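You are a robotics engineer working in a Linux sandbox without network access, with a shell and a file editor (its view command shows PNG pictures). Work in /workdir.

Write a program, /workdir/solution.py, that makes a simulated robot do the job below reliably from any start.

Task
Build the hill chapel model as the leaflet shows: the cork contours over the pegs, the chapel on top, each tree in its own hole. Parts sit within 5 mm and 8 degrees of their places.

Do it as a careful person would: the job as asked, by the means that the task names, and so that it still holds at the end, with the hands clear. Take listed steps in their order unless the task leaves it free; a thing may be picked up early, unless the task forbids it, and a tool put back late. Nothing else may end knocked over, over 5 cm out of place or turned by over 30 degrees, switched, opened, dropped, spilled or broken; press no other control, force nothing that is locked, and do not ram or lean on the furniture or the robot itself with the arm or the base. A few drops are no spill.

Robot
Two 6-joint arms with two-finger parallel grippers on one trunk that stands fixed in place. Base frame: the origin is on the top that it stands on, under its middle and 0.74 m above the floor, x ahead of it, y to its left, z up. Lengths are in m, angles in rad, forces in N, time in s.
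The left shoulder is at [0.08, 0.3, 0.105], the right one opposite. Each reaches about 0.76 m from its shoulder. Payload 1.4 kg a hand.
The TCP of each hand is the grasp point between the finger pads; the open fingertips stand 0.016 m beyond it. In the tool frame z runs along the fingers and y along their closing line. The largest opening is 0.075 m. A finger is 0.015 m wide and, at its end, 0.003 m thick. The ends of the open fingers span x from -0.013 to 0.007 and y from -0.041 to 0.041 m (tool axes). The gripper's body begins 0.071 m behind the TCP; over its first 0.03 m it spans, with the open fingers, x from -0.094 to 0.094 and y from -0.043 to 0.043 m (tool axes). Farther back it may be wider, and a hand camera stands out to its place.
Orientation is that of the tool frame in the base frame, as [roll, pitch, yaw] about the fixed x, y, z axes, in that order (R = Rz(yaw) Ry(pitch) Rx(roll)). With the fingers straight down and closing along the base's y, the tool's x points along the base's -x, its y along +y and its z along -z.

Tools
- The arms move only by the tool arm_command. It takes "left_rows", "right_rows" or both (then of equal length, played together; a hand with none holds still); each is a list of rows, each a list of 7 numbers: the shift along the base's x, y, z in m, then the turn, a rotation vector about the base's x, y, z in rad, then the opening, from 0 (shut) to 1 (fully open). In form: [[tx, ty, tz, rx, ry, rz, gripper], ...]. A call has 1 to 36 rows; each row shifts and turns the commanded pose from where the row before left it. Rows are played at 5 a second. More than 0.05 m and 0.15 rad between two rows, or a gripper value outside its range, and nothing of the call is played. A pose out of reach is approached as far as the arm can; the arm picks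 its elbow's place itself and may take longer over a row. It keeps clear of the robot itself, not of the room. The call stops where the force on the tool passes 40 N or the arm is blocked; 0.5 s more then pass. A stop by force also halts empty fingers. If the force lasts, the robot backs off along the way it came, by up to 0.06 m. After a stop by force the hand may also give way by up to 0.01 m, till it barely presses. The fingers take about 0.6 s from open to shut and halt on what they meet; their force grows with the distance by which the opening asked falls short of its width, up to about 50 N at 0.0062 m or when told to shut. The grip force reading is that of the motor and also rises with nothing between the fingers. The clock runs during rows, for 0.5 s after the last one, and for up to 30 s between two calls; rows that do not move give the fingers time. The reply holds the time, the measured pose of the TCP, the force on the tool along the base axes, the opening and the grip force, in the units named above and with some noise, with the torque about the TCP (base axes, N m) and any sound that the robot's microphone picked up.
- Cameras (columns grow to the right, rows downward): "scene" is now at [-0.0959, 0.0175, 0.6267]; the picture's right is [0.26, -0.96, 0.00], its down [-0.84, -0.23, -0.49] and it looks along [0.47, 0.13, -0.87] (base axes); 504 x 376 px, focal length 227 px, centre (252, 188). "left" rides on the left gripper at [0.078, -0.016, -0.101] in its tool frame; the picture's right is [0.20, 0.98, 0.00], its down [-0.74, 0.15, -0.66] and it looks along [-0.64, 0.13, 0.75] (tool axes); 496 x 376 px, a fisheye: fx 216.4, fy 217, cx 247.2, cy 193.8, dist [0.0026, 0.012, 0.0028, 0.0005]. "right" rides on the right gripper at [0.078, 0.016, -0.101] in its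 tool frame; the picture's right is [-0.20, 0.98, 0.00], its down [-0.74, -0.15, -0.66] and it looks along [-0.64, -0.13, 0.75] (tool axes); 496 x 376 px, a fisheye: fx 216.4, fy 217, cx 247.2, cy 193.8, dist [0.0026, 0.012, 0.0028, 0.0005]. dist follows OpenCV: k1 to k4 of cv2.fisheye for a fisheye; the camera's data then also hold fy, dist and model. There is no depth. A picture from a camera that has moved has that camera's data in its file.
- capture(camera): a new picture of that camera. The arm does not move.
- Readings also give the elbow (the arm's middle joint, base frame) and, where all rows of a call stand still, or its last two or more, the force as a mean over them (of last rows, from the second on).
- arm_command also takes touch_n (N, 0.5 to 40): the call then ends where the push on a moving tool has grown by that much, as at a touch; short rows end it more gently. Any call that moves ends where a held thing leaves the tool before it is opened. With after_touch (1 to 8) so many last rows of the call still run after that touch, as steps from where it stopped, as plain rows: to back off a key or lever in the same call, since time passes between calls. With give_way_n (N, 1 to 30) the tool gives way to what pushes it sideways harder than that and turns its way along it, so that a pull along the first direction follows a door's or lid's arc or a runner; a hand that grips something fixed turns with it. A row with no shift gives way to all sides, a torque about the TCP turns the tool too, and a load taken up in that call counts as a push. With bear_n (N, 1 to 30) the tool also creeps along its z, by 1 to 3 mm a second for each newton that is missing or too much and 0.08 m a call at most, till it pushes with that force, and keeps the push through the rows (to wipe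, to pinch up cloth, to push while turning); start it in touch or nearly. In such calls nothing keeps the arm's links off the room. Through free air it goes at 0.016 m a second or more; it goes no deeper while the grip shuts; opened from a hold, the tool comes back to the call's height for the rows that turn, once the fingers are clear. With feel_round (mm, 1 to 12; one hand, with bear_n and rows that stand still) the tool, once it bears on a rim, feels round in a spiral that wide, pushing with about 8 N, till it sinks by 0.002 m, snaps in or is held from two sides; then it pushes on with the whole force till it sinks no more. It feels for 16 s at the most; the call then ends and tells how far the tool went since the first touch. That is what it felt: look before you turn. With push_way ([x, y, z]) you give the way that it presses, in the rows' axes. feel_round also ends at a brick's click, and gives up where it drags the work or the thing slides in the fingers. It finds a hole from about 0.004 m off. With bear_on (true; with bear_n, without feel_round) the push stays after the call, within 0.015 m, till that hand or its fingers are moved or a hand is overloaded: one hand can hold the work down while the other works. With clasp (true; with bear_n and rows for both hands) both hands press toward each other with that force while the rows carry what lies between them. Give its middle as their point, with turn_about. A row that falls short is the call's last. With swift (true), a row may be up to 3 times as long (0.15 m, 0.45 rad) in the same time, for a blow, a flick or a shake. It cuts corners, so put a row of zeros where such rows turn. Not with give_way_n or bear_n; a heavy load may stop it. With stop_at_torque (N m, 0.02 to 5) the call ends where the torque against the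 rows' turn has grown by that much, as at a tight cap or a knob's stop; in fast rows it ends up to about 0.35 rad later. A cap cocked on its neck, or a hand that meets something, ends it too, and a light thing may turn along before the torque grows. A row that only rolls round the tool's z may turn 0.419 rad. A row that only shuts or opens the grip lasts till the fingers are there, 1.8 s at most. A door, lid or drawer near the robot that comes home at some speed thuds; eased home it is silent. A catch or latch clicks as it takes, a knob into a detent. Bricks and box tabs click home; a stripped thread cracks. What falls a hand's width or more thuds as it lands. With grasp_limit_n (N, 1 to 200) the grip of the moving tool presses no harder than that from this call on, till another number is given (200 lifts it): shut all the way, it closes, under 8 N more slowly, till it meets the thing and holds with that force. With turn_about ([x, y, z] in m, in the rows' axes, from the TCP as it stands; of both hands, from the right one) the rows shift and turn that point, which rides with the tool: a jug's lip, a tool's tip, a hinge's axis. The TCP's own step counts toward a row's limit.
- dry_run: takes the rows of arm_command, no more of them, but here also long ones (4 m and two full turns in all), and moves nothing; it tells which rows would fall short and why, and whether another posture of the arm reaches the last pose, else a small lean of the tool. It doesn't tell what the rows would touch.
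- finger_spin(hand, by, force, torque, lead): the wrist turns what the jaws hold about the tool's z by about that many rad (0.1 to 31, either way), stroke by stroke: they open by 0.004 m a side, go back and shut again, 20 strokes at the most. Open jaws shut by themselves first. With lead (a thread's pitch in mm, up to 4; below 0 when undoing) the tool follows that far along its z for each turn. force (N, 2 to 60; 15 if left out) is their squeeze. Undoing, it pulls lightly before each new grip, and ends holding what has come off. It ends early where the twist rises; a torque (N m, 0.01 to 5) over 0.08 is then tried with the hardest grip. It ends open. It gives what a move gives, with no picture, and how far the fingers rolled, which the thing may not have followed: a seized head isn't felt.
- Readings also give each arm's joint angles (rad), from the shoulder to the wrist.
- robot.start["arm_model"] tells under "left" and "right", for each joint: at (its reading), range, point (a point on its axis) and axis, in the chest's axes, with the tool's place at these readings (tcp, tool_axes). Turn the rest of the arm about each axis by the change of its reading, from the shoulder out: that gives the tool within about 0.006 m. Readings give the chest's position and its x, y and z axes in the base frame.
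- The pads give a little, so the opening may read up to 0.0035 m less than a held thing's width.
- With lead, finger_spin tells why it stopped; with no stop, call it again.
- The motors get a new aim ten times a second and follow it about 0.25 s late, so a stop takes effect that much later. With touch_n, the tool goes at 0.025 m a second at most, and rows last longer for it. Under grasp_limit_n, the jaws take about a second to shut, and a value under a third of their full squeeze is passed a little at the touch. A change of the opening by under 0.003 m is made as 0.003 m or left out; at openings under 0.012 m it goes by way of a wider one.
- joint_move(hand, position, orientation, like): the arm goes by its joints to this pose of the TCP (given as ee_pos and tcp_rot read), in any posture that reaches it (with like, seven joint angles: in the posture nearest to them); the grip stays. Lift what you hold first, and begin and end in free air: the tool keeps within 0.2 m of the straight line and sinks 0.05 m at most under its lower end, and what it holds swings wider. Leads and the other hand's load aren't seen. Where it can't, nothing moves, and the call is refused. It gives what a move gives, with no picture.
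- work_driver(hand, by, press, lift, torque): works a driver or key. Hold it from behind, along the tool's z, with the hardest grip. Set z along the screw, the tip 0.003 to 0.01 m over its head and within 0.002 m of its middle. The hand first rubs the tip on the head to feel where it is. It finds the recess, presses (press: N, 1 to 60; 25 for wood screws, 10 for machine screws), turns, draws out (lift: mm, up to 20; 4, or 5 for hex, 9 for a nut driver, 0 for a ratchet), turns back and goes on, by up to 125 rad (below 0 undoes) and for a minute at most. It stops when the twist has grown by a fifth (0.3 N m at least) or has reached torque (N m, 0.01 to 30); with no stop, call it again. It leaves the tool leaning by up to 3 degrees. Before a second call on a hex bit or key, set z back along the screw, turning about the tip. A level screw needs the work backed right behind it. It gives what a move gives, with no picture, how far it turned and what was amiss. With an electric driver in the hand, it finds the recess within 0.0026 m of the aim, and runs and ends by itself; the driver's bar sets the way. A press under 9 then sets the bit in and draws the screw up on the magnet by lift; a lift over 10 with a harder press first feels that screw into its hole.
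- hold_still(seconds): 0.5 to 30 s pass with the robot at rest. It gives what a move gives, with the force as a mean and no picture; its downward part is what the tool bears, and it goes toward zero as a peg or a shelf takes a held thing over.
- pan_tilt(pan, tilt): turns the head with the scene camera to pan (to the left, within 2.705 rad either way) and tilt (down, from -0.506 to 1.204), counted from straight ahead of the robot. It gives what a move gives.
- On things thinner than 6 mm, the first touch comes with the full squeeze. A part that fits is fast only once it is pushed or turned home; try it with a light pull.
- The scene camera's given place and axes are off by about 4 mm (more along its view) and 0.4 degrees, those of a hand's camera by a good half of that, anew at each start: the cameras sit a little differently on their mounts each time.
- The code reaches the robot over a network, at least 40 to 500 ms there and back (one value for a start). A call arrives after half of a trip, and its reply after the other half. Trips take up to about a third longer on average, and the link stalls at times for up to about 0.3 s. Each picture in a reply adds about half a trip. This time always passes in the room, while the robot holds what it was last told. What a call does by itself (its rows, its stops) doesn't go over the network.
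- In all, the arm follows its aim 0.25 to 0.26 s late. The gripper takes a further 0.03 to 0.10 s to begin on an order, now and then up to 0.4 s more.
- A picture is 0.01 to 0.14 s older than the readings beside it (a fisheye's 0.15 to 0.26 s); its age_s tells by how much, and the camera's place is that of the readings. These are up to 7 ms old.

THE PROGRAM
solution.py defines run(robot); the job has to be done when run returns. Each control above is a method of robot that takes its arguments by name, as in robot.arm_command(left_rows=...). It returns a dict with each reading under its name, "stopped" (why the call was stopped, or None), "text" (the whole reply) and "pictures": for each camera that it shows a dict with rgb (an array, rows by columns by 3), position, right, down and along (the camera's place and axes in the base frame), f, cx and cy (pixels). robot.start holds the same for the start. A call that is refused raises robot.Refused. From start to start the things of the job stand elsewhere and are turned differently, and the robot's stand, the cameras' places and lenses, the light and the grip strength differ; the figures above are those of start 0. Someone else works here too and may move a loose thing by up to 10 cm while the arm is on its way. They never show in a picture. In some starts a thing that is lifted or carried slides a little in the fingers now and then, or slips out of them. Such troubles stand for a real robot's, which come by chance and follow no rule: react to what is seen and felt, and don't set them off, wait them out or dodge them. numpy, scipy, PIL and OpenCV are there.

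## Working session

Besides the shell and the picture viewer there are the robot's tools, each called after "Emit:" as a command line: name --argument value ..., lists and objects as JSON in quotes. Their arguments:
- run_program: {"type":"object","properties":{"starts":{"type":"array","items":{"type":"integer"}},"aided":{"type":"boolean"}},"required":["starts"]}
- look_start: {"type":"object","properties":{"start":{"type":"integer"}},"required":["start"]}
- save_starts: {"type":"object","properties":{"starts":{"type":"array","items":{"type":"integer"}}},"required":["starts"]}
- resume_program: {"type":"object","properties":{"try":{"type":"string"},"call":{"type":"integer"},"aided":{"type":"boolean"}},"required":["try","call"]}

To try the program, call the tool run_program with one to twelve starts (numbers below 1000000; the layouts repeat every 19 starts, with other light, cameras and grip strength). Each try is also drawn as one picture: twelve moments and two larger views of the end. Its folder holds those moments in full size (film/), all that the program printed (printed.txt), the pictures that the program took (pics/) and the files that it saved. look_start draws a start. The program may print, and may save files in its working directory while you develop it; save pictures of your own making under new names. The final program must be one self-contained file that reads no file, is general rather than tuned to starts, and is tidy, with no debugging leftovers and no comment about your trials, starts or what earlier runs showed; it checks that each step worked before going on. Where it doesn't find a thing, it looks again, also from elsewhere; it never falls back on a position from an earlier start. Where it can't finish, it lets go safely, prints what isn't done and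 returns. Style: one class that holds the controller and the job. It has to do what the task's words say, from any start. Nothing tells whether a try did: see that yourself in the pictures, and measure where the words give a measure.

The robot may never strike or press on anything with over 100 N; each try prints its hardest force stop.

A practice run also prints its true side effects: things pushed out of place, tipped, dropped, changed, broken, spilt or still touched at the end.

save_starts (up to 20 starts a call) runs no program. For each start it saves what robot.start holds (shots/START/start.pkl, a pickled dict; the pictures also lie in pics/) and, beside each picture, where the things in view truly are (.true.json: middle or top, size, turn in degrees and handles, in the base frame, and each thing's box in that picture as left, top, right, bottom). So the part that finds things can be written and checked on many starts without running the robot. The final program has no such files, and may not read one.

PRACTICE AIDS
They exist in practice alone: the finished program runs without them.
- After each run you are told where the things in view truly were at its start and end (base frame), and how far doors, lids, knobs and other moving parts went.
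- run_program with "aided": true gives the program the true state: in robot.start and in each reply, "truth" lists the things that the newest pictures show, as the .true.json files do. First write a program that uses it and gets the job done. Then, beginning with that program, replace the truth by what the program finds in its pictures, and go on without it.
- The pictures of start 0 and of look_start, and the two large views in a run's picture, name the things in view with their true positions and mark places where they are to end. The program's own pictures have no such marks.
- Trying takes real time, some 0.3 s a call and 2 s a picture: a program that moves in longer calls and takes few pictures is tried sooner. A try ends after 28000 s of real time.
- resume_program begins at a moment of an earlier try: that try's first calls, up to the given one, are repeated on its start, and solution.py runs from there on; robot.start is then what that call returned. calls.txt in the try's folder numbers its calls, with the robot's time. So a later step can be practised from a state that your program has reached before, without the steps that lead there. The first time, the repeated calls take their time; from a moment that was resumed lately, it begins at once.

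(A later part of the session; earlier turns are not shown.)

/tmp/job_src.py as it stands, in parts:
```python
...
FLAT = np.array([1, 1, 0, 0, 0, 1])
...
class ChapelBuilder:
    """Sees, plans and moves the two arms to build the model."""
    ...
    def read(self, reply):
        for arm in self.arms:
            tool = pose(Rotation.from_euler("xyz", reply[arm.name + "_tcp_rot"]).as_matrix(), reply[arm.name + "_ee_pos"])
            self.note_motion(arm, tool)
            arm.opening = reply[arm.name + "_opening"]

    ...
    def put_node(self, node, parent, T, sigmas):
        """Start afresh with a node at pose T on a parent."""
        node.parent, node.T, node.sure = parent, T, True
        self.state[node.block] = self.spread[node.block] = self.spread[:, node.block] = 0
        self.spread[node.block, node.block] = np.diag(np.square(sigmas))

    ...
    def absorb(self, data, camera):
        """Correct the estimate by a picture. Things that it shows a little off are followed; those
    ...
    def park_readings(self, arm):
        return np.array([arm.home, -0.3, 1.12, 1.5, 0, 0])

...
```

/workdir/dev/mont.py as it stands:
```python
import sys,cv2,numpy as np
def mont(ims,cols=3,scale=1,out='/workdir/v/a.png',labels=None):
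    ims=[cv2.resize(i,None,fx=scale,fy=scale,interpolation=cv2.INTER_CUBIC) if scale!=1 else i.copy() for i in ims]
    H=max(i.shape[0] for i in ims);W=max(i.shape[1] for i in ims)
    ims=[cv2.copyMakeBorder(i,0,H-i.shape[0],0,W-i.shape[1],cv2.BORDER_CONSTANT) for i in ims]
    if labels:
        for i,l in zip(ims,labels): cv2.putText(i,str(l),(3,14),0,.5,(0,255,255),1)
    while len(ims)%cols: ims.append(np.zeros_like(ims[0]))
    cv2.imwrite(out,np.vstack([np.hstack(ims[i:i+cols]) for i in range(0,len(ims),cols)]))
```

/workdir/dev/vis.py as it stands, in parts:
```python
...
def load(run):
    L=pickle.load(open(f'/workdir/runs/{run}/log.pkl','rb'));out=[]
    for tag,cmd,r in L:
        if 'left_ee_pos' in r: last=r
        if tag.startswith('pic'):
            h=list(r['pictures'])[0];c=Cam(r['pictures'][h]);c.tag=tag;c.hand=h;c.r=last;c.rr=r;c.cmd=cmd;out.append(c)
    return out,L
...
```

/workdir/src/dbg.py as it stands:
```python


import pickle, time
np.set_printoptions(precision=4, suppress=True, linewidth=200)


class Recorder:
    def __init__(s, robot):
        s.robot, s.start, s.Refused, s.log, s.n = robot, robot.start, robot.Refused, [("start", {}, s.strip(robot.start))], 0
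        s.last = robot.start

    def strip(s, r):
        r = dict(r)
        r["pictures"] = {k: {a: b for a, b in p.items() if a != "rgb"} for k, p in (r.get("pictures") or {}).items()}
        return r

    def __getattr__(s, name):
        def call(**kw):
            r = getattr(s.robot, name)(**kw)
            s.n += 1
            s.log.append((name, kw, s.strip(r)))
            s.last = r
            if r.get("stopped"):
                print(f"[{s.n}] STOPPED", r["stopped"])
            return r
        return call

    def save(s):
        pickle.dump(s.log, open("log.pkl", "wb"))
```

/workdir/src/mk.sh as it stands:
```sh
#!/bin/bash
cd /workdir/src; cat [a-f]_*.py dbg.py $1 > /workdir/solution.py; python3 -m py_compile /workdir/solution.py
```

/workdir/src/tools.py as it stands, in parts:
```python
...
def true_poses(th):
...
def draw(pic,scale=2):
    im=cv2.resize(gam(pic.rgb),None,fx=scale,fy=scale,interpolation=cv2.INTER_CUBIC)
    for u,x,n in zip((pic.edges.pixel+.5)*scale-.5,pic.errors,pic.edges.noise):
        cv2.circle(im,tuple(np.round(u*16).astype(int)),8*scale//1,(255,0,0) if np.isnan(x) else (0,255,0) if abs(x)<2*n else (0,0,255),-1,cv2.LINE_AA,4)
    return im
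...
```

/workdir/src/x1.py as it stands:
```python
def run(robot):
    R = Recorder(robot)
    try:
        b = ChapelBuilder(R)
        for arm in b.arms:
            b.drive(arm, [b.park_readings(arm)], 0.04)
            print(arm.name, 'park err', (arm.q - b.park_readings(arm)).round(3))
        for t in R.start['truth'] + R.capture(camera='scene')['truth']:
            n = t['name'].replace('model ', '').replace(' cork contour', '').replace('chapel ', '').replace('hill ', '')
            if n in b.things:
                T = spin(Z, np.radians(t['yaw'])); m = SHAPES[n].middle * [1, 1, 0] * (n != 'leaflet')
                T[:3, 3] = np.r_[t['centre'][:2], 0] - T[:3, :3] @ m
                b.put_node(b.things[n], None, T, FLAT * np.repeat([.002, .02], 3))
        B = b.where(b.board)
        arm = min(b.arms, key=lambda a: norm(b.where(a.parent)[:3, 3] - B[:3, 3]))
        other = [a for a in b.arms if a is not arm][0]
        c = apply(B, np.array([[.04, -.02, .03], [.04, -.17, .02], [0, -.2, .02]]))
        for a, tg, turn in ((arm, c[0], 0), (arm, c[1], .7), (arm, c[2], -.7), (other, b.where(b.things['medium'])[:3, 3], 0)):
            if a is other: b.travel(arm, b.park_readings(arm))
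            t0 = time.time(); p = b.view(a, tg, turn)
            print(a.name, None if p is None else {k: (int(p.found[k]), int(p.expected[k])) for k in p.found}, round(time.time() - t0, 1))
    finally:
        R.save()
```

Emit:
run_program --starts '[0,1,14]' --aided true

```text
start 0: the program ran to its end; ended at 23 s after 12 calls; force stops 0; side effects: none; picture: runs/007_start0/film.png
truly, at the start (base frame, m): hill model baseboard middle [0.408, 0.264, 0.046], turned 41.0 degrees; largest cork contour middle [0.561, 0.481, 0.005], turned 46.0 degrees; large cork contour middle [0.155, 0.138, 0.005], turned 42.0 degrees; medium cork contour middle [0.255, -0.006, 0.005], turned 34.0 degrees; small cork contour middle [0.644, 0.345, 0.005], turned 53.0 degrees; smallest cork contour middle [0.308, -0.129, 0.005], turned 34.0 degrees; model chapel nave middle [0.481, 0.061, 0.022], turned 44.0 degrees; model chapel tower middle [0.572, 0.124, 0.033], turned 53.0 degrees; model chapel spire middle [0.632, 0.188, 0.025], turned 21.0 degrees; model spruce middle [0.418, 0.086, 0.036], turned 45.0 degrees; model spruce middle [0.484, 0.152, 0.036], turned 45.0 degrees; model spruce middle [0.518, 0.185, 0.036], turned 45.0 degrees; model birch middle [0.451, 0.119, 0.029], turned 45.0 degrees; model birch middle [0.551, 0.219, 0.029], turned 45.0 degrees; hill chapel leaflet middle [0.293, 0.569, 0.133], turned 31.0 degrees
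truly, at the end (base frame, m): hill model baseboard middle [0.408, 0.264, 0.046], turned 41.0 degrees; largest cork contour middle [0.561, 0.481, 0.005], turned 46.0 degrees; large cork contour middle [0.155, 0.138, 0.005], turned 42.0 degrees; medium cork contour middle [0.255, -0.006, 0.005], turned 34.0 degrees; small cork contour middle [0.644, 0.345, 0.005], turned 53.0 degrees; smallest cork contour middle [0.308, -0.129, 0.005], turned 34.0 degrees; model chapel nave middle [0.481, 0.061, 0.022], turned 44.0 degrees; model chapel tower middle [0.572, 0.124, 0.033], turned 53.0 degrees; model chapel spire middle [0.632, 0.188, 0.025], turned 21.0 degrees; model spruce middle [0.418, 0.086, 0.036], turned 45.0 degrees; model spruce middle [0.484, 0.152, 0.036], turned 45.0 degrees; model spruce middle [0.518, 0.185, 0.036], turned 45.0 degrees; model birch middle [0.451, 0.119, 0.029], turned 45.0 degrees; model birch middle [0.551, 0.219, 0.029], turned 45.0 degrees; hill chapel leaflet middle [0.293, 0.569, 0.133], turned 31.0 degrees
left park err [-0.007  0.001 -0.014 -0.003  0.012  0.001]
right park err [-0.004 -0.001 -0.018  0.009 -0.001 -0.004]
left {'baseboard': (192, 304), 'leaflet': (76, 76), 'largest': (140, 142), 'large': (0, 0), 'medium': (32, 33), 'small': (101, 104), 'smallest': (4, 4), 'tower': (17, 23), 'spire': (22, 28), 'nave': (43, 58)} 13.9
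left {'baseboard': (218, 231), 'leaflet': (64, 64), 'largest': (111, 114), 'large': (0, 0), 'medium': (0, 0), 'small': (58, 61), 'smallest': (0, 0), 'tower': (57, 67), 'spire': (37, 42), 'nave': (53, 83)} 15.6
left {'baseboard': (92, 95), 'leaflet': (0, 0), 'largest': (0, 0), 'large': (0, 0), 'medium': (159, 167), 'small': (58, 60), 'smallest': (86, 88), 'tower': (64, 78), 'spire': (37, 39), 'nave': (52, 77)} 19.3
right {'baseboard': (100, 125), 'leaflet': (75, 90), 'largest': (38, 41), 'large': (168, 183), 'medium': (161, 172), 'small': (43, 54), 'smallest': (104, 109), 'tower': (2, 5), 'spire': (8, 8), 'nave': (16, 26)} 16.4

start 1: the program ran to its end; ended at 23 s after 12 calls; force stops 0; side effects: none; picture: runs/007_start1/film.png
truly, at the start (base frame, m): hill model baseboard middle [0.474, -0.081, 0.046], turned 3.0 degrees; largest cork contour middle [0.762, -0.079, 0.005], turned -5.0 degrees; large cork contour middle [0.216, -0.03, 0.005], turned -13.0 degrees; medium cork contour middle [0.193, -0.202, 0.005], turned 1.0 degrees; small cork contour middle [0.743, -0.236, 0.005], turned 3.0 degrees; smallest cork contour middle [0.233, -0.311, 0.005], turned 2.0 degrees; model chapel nave middle [0.352, -0.302, 0.022], turned 7.0 degrees; model chapel tower middle [0.433, -0.306, 0.033], turned -5.0 degrees; model chapel spire middle [0.611, -0.229, 0.025], turned 1.0 degrees; model spruce middle [0.356, -0.235, 0.036], turned 0.0 degrees; model spruce middle [0.45, -0.235, 0.036], turned 0.0 degrees; model spruce middle [0.497, -0.235, 0.036], turned 0.0 degrees; model birch middle [0.403, -0.235, 0.029], turned 0.0 degrees; model birch middle [0.544, -0.235, 0.029], turned 0.0 degrees; hill chapel leaflet middle [0.557,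 0.231, 0.133], turned -20.0 degrees; masking tape middle [-0.11, 0.31, 0.013], turned 0.0 degrees
truly, at the end (base frame, m): hill model baseboard middle [0.474, -0.081, 0.046], turned 3.0 degrees; largest cork contour middle [0.762, -0.079, 0.005], turned -5.0 degrees; large cork contour middle [0.216, -0.03, 0.005], turned -13.0 degrees; medium cork contour middle [0.193, -0.202, 0.005], turned 1.0 degrees; small cork contour middle [0.743, -0.236, 0.005], turned 3.0 degrees; smallest cork contour middle [0.233, -0.311, 0.005], turned 2.0 degrees; model chapel nave middle [0.352, -0.302, 0.022], turned 7.0 degrees; model chapel tower middle [0.433, -0.306, 0.033], turned -5.0 degrees; model chapel spire middle [0.611, -0.229, 0.025], turned 1.0 degrees; model spruce middle [0.356, -0.235, 0.036], turned 0.0 degrees; model spruce middle [0.45, -0.235, 0.036], turned 0.0 degrees; model spruce middle [0.497, -0.235, 0.036], turned 0.0 degrees; model birch middle [0.403, -0.235, 0.029], turned 0.0 degrees; model birch middle [0.544, -0.235, 0.029], turned 0.0 degrees
left park err [-0.014  0.009 -0.01   0.005  0.017 -0.004]
right park err [-0.004 -0.004 -0.011 -0.003 -0.006 -0.003]
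right {'baseboard': (269, 295), 'leaflet': (113, 118), 'largest': (129, 129), 'large': (0, 0), 'medium': (0, 0), 'small': (85, 91), 'smallest': (0, 0), 'tower': (82, 88), 'spire': (30, 31), 'nave': (0, 0)} 15.6
right {'baseboard': (215, 268), 'leaflet': (106, 107), 'largest': (109, 111), 'large': (93, 94), 'medium': (18, 20), 'small': (93, 96), 'smallest': (0, 0), 'tower': (82, 93), 'spire': (26, 35), 'nave': (20, 26)} 13.6
right {'baseboard': (110, 110), 'leaflet': (0, 0), 'largest': (149, 149), 'large': (0, 0), 'medium': (0, 0), 'small': (94, 95), 'smallest': (107, 108), 'tower': (78, 88), 'spire': (32, 34), 'nave': (55, 81)} 17.8
left {'baseboard': (146, 214), 'leaflet': (0, 0), 'largest': (66, 67), 'large': (158, 162), 'medium': (215, 217), 'small': (62, 62), 'smallest': (118, 118), 'tower': (20, 35), 'spire': (19, 21), 'nave': (36, 46)} 22.2

start 14: the program ran to its end; ended at 23 s after 12 calls; force stops 0; side effects: none; picture: runs/007_start14/film.png
truly, at the start (base frame, m): hill model baseboard middle [0.461, -0.104, 0.046], turned 0.0 degrees; largest cork contour middle [0.773, -0.087, 0.005], turned 1.0 degrees; large cork contour middle [0.187, 0.006, 0.005], turned 37.0 degrees; medium cork contour middle [0.194, -0.188, 0.005], turned 0.0 degrees; small cork contour middle [0.72, -0.303, 0.005], turned 8.0 degrees; smallest cork contour middle [0.183, -0.296, 0.005], turned 12.0 degrees; model chapel nave middle [0.368, -0.303, 0.022], turned -7.0 degrees; model chapel tower middle [0.585, -0.303, 0.033], turned 4.0 degrees; model chapel spire middle [0.624, -0.178, 0.025], turned 8.0 degrees; model spruce middle [0.356, -0.235, 0.036], turned 0.0 degrees; model spruce middle [0.45, -0.235, 0.036], turned 0.0 degrees; model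 spruce middle [0.497, -0.235, 0.036], turned 0.0 degrees; model birch middle [0.403, -0.235, 0.029], turned 0.0 degrees; model birch middle [0.544, -0.235, 0.029], turned 0.0 degrees; hill chapel leaflet middle [0.724, 0.195, 0.133], turned -11.0 degrees
truly, at the end (base frame, m): hill model baseboard middle [0.461, -0.104, 0.046], turned 0.0 degrees; largest cork contour middle [0.773, -0.087, 0.005], turned 1.0 degrees; large cork contour middle [0.187, 0.006, 0.005], turned 37.0 degrees; medium cork contour middle [0.194, -0.188, 0.005], turned 0.0 degrees; small cork contour middle [0.72, -0.303, 0.005], turned 8.0 degrees; smallest cork contour middle [0.183, -0.296, 0.005], turned 12.0 degrees; model chapel nave middle [0.368, -0.303, 0.022], turned -7.0 degrees; model chapel tower middle [0.585, -0.303, 0.033], turned 4.0 degrees; model chapel spire middle [0.624, -0.178, 0.025], turned 8.0 degrees; model spruce middle [0.356, -0.235, 0.036], turned 0.0 degrees; model spruce middle [0.45, -0.235, 0.036], turned 0.0 degrees; model spruce middle [0.497, -0.235, 0.036], turned 0.0 degrees; model birch middle [0.403, -0.235, 0.029], turned 0.0 degrees; model birch middle [0.544, -0.235, 0.029], turned 0.0 degrees
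left park err [ 0.009 -0.002 -0.022  0.006 -0.002  0.005]
right park err [-0.005 -0.011 -0.002 -0.004 -0.005 -0.006]
right {'baseboard': (271, 298), 'leaflet': (136, 169), 'largest': (133, 134), 'large': (0, 0), 'medium': (0, 0), 'small': (85, 88), 'smallest': (0, 0), 'tower': (51, 55), 'spire': (17, 17), 'nave': (28, 40)} 15.3
right {'baseboard': (214, 275), 'leaflet': (49, 49), 'largest': (114, 117), 'large': (66, 68), 'medium': (39, 41), 'small': (100, 100), 'smallest': (0, 0), 'tower': (65, 71), 'spire': (25, 28), 'nave': (60, 71)} 13.6
right {'baseboard': (94, 95), 'leaflet': (0, 0), 'largest': (147, 149), 'large': (0, 0), 'medium': (0, 0), 'small': (86, 87), 'smallest': (44, 45), 'tower': (23, 26), 'spire': (33, 35), 'nave': (57, 85)} 18.5
left {'baseboard': (141, 211), 'leaflet': (0, 0), 'largest': (88, 89), 'large': (95, 95), 'medium': (208, 213), 'small': (58, 62), 'smallest': (128, 128), 'tower': (18, 25), 'spire': (13, 13), 'nave': (14, 28)} 20.0
```

```bash
cd /workdir/src; cat ../runs/007_start0/calls.txt; python3 - <<'E'
s=open('dbg.py').read()
s=s.replace("            r = getattr(s.robot, name)(**kw)\n","            t0 = time.time(); r = getattr(s.robot, name)(**kw); s.wall[name] = s.wall.get(name, 0) + time.time() - t0\n")
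s=s.replace("        s.last = robot.start\n","        s.last = robot.start; s.wall = {}; s.t0 = time.time(); s.c0 = time.process_time()\n")
s=s.replace("    def save(s):\n","    def save(s):\n        print('wall', round(time.time() - s.t0), {k: round(v) for k, v in s.wall.items()}, 'cpu', round(time.process_time() - s.c0), 'calls', s.n)\n")
open('dbg.py','w').write(s)
s=open('x1.py').read()
s=s.replace("print(a.name, None if p is None else {k: (int(p.found[k]), int(p.expected[k])) for k in p.found}, round(time.time() - t0, 1))","print(a.name, None if p is None else round(sum(p.found.values()) / sum(p.expected.values()), 2), end=' ')")
s=s.replace("            print(arm.name, 'park err', (arm.q - b.park_readings(arm)).round(3))\n","")
open('x1.py','w').write(s)
E
./mk.sh x1.py
```

```text
1 2.6 s arm_command
2 5.3 s arm_command
3 5.5 s capture
4 8.3 s arm_command
5 8.5 s capture
6 11.4 s arm_command
7 11.5 s capture
8 15.7 s arm_command
9 15.8 s capture
10 19.5 s arm_command
11 22.8 s arm_command
12 23.0 s capture
```

Emit:
run_program --starts '[2]' --aided true

```text
start 2: the program ran to its end; ended at 21 s after 12 calls; force stops 0; side effects: none; picture: runs/008_start2/film.png
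truly, at the start (base frame, m): hill model baseboard middle [0.376, 0.259, 0.046], turned 55.0 degrees; largest cork contour middle [0.578, 0.471, 0.005], turned 54.0 degrees; large cork contour middle [0.119, 0.108, 0.005], turned 44.0 degrees; medium cork contour middle [0.252, 0.035, 0.005], turned 35.0 degrees; small cork contour middle [0.686, 0.317, 0.005], turned 76.0 degrees; smallest cork contour middle [0.391, -0.031, 0.005], turned 57.0 degrees; model chapel nave middle [0.505, 0.045, 0.022], turned 43.0 degrees; model chapel tower middle [0.552, 0.128, 0.033], turned 37.0 degrees; model chapel spire middle [0.63, 0.186, 0.025], turned 67.0 degrees; model spruce middle [0.418, 0.086, 0.036], turned 45.0 degrees; model spruce middle [0.484, 0.152, 0.036], turned 45.0 degrees; model spruce middle [0.518, 0.185, 0.036], turned 45.0 degrees; model birch middle [0.451, 0.119, 0.029], turned 45.0 degrees; model birch middle [0.551, 0.219, 0.029], turned 45.0 degrees; hill chapel leaflet middle [0.274, 0.599, 0.133], turned 22.0 degrees
truly, at the end (base frame, m): hill model baseboard middle [0.376, 0.259, 0.046], turned 55.0 degrees; largest cork contour middle [0.578, 0.471, 0.005], turned 54.0 degrees; large cork contour middle [0.119, 0.108, 0.005], turned 44.0 degrees; medium cork contour middle [0.252, 0.035, 0.005], turned 35.0 degrees; small cork contour middle [0.686, 0.317, 0.005], turned 76.0 degrees; smallest cork contour middle [0.391, -0.031, 0.005], turned 57.0 degrees; model chapel nave middle [0.505, 0.045, 0.022], turned 43.0 degrees; model chapel tower middle [0.552, 0.128, 0.033], turned 37.0 degrees; model chapel spire middle [0.63, 0.186, 0.025], turned 67.0 degrees; model spruce middle [0.418, 0.086, 0.036], turned 45.0 degrees; model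 spruce middle [0.484, 0.152, 0.036], turned 45.0 degrees; model spruce middle [0.518, 0.185, 0.036], turned 45.0 degrees; model birch middle [0.451, 0.119, 0.029], turned 45.0 degrees; model birch middle [0.551, 0.219, 0.029], turned 45.0 degrees; hill chapel leaflet middle [0.274, 0.599, 0.133], turned 22.0 degrees
left 0.88 left 0.93 left 0.93 right 0.92 wall 96 {'arm_command': 83, 'capture': 13} cpu 1 calls 12
```

```bash
nproc; ps aux --sort=-%cpu | head -5
```

```text
2
USER       PID %CPU %MEM    VSZ   RSS TTY      STAT START   TIME COMMAND
root         1  0.2  0.3  65992 13704 ?        S<Ll 10:04   0:11 /process_api --firecracker-init --addr 0.0.0.0:2024 --max-ws-buffer-size 32768 --block-local-connections --log-vsock-port 5002 --control-vsock-port 5001 --listen-vsock-port 2024 --tcp-readiness-only --auth-required
root      1603  0.1  0.0      0     0 ?        I    10:54   0:02 [kdamond.0]
root      1811  0.0  0.0      0     0 ?        I    11:07   0:00 [kworker/0:1-virtio_vsock]
```

```bash
cd /workdir/src; ls ../runs/008_start2/pics; cat >> tools.py <<'E'
def load_log(run):
    d=glob.glob(f'/workdir/runs/{run}*')[0];L=pickle.load(open(d+'/log.pkl','rb'))
    for n,(name,kw,r) in enumerate(L):
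        for cam,p in r['pictures'].items():
            f=f'{d}/pics/{n:03d}_{cam}.png'
            if os.path.exists(f): p['rgb']=cv2.imread(f)[:,:,::-1].copy()
    return L
def all_truth(L):
    t={}
    for _,_,r in L:
        for x in r.get('truth',[]): t[(x['name'],tuple(x['centre']))]=x
    return list(t.values())
def replay_survey(run,known=None):
    L=load_log(run);b=ChapelBuilder(Record(start=L[0][2]));U=true_poses(all_truth(L));pics=[]
    for n,T in U.items():
        if known is None or n in known: b.put_node(b.things[n],None,T,FLAT*np.repeat([.002,.02],3))
    for name,kw,r in L[1:]:
        if name=='capture':
            c=kw['camera'];cam=b.scene if c=='scene' else [a for a in b.arms if a.name==c][0].camera
            pics.append(b.absorb(r['pictures'][c],cam))
        else: b.read(r)
    return b,U,pics
E
cat > t1.py <<'E'
from tools import *
ims=[]
for run in ('007_start0','007_start14'):
    b,U,pics=replay_survey(run)
    for p in pics: print({k:(int(p.found[k]),int(p.expected[k])) for k in p.found if p.expected[k]>3})
    ims+=[draw(pics[i]) for i in ((0,1) if run=='007_start0' else (1,4))]
mont(ims,2,.9,'/workdir/v/c04.png')
E
python3 t1.py
```

```text
000_left.json
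000_left.png
000_right.json
000_right.png
000_scene.json
000_scene.png
004_scene.json
004_scene.png
006_left.json
006_left.png
009_left.json
009_left.png
011_left.json
011_left.png
015_right.json
015_right.pngTraceback (most recent call last):
  File "/workdir/src/t1.py", line 4, in <module>
    b,U,pics=replay_survey(run)
             ~~~~~~~~~~~~~^^^^^
  File "/workdir/src/tools.py", line 69, in replay_survey
    pics.append(b.absorb(r['pictures'][c],cam))
                ~~~~~~~~^^^^^^^^^^^^^^^^^^^^^^
  File "/tmp/job_src.py", line 713, in absorb
    best = self.fit(data, camera, things, spread)
  File "/tmp/job_src.py", line 664, in fit
    pic, state, arm = picture(data), self.state, camera.parent
                      ~~~~~~~^^^^^^
  File "/tmp/job_src.py", line 296, in picture
    rgb = np.asarray(data["rgb"], np.float32)
                     ~~~~^^^^^^^
KeyError: 'rgb'
```

View /workdir/v/c04.png

```text
The path /workdir/v/c04.png does not exist. Please provide a valid path.
```

```bash
cd /workdir/src; python3 - <<'E'
s=open('tools.py').read()
a=s.index("    for n,(name,kw,r) in enumerate(L):");b=s.index("    return L")
s=s[:a]+'''    files=sorted([f for f in glob.glob(d+'/pics/*.png') if not os.path.basename(f).startswith('000_')],key=lambda f:int(os.path.basename(f).split('_')[0]))
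    for n,(name,kw,r) in enumerate(L):
        for cam,p in r['pictures'].items():
            f=f'{d}/pics/000_{cam}.png' if n==0 else files.pop(0)
            assert f.endswith(cam+'.png'),(f,cam,n)
            p['rgb']=cv2.imread(f)[:,:,::-1].copy()
'''+s[b:]
open('tools.py','w').write(s)
E
python3 t1.py
```

```text
{'baseboard': (99, 112), 'leaflet': (38, 38), 'largest': (59, 62), 'large': (104, 104), 'medium': (57, 57), 'small': (45, 45), 'smallest': (37, 37), 'rack': (42, 43), 'spruce 1': (5, 5), 'birch 1': (4, 5), 'spruce 2': (7, 7), 'spruce 3': (8, 8), 'birch 2': (5, 5), 'tower': (21, 24), 'spire': (23, 23), 'nave': (23, 34)}
{'baseboard': (194, 295), 'leaflet': (76, 76), 'largest': (140, 142), 'medium': (34, 34), 'small': (102, 104), 'rack': (84, 104), 'spruce 1': (10, 13), 'birch 1': (9, 10), 'spruce 2': (17, 17), 'spruce 3': (15, 16), 'birch 2': (12, 12), 'tower': (16, 19), 'spire': (21, 23), 'nave': (40, 43)}
{'baseboard': (216, 231), 'leaflet': (64, 64), 'largest': (110, 114), 'small': (59, 61), 'rack': (77, 122), 'spruce 1': (7, 7), 'birch 1': (6, 6), 'spruce 2': (15, 15), 'spruce 3': (16, 16), 'birch 2': (9, 9), 'tower': (59, 68), 'spire': (37, 42), 'nave': (53, 83)}
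{'baseboard': (91, 95), 'medium': (158, 167), 'small': (60, 62), 'smallest': (87, 88), 'rack': (101, 155), 'spruce 1': (18, 18), 'birch 1': (8, 8), 'spruce 2': (17, 17), 'spruce 3': (17, 18), 'birch 2': (9, 9), 'tower': (65, 77), 'spire': (38, 39), 'nave': (53, 70)}
{'baseboard': (102, 127), 'leaflet': (75, 90), 'largest': (39, 41), 'large': (169, 185), 'medium': (161, 170), 'small': (39, 44), 'smallest': (105, 109), 'rack': (23, 45), 'spruce 1': (5, 6), 'birch 1': (5, 5), 'spruce 3': (4, 4), 'tower': (3, 5), 'spire': (8, 8), 'nave': (15, 25)}
{'baseboard': (104, 124), 'leaflet': (158, 180), 'largest': (58, 61), 'large': (85, 85), 'medium': (59, 59), 'small': (35, 36), 'smallest': (19, 20), 'rack': (27, 29), 'spruce 1': (7, 7), 'birch 1': (4, 4), 'spruce 2': (9, 9), 'spruce 3': (6, 6), 'birch 2': (5, 5), 'tower': (17, 18), 'spire': (13, 13), 'nave': (25, 29)}
{'baseboard': (271, 298), 'leaflet': (137, 169), 'largest': (132, 134), 'small': (85, 88), 'rack': (78, 110), 'spruce 1': (7, 7), 'birch 1': (6, 6), 'spruce 2': (16, 16), 'spruce 3': (20, 20), 'birch 2': (11, 11), 'tower': (52, 56), 'spire': (16, 16), 'nave': (28, 40)}
{'baseboard': (214, 261), 'leaflet': (49, 49), 'largest': (114, 117), 'large': (67, 69), 'medium': (40, 42), 'small': (100, 100), 'rack': (122, 139), 'spruce 1': (3, 9), 'birch 1': (8, 8), 'spruce 2': (5, 9), 'spruce 3': (9, 10), 'birch 2': (9, 9), 'tower': (65, 71), 'spire': (24, 28), 'nave': (60, 71)}
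{'baseboard': (94, 97), 'largest': (147, 149), 'small': (85, 88), 'smallest': (46, 46), 'rack': (101, 139), 'spruce 1': (6, 6), 'birch 1': (7, 7), 'spruce 2': (16, 16), 'spruce 3': (17, 17), 'birch 2': (11, 11), 'tower': (23, 25), 'spire': (32, 34), 'nave': (52, 83)}
{'baseboard': (141, 211), 'largest': (88, 89), 'large': (95, 95), 'medium': (206, 213), 'small': (57, 60), 'smallest': (127, 127), 'rack': (42, 68), 'spruce 1': (8, 10), 'birch 1': (10, 10), 'spruce 2': (12, 12), 'spruce 3': (7, 7), 'birch 2': (8, 8), 'tower': (17, 21), 'spire': (13, 13), 'nave': (14, 23)}
```

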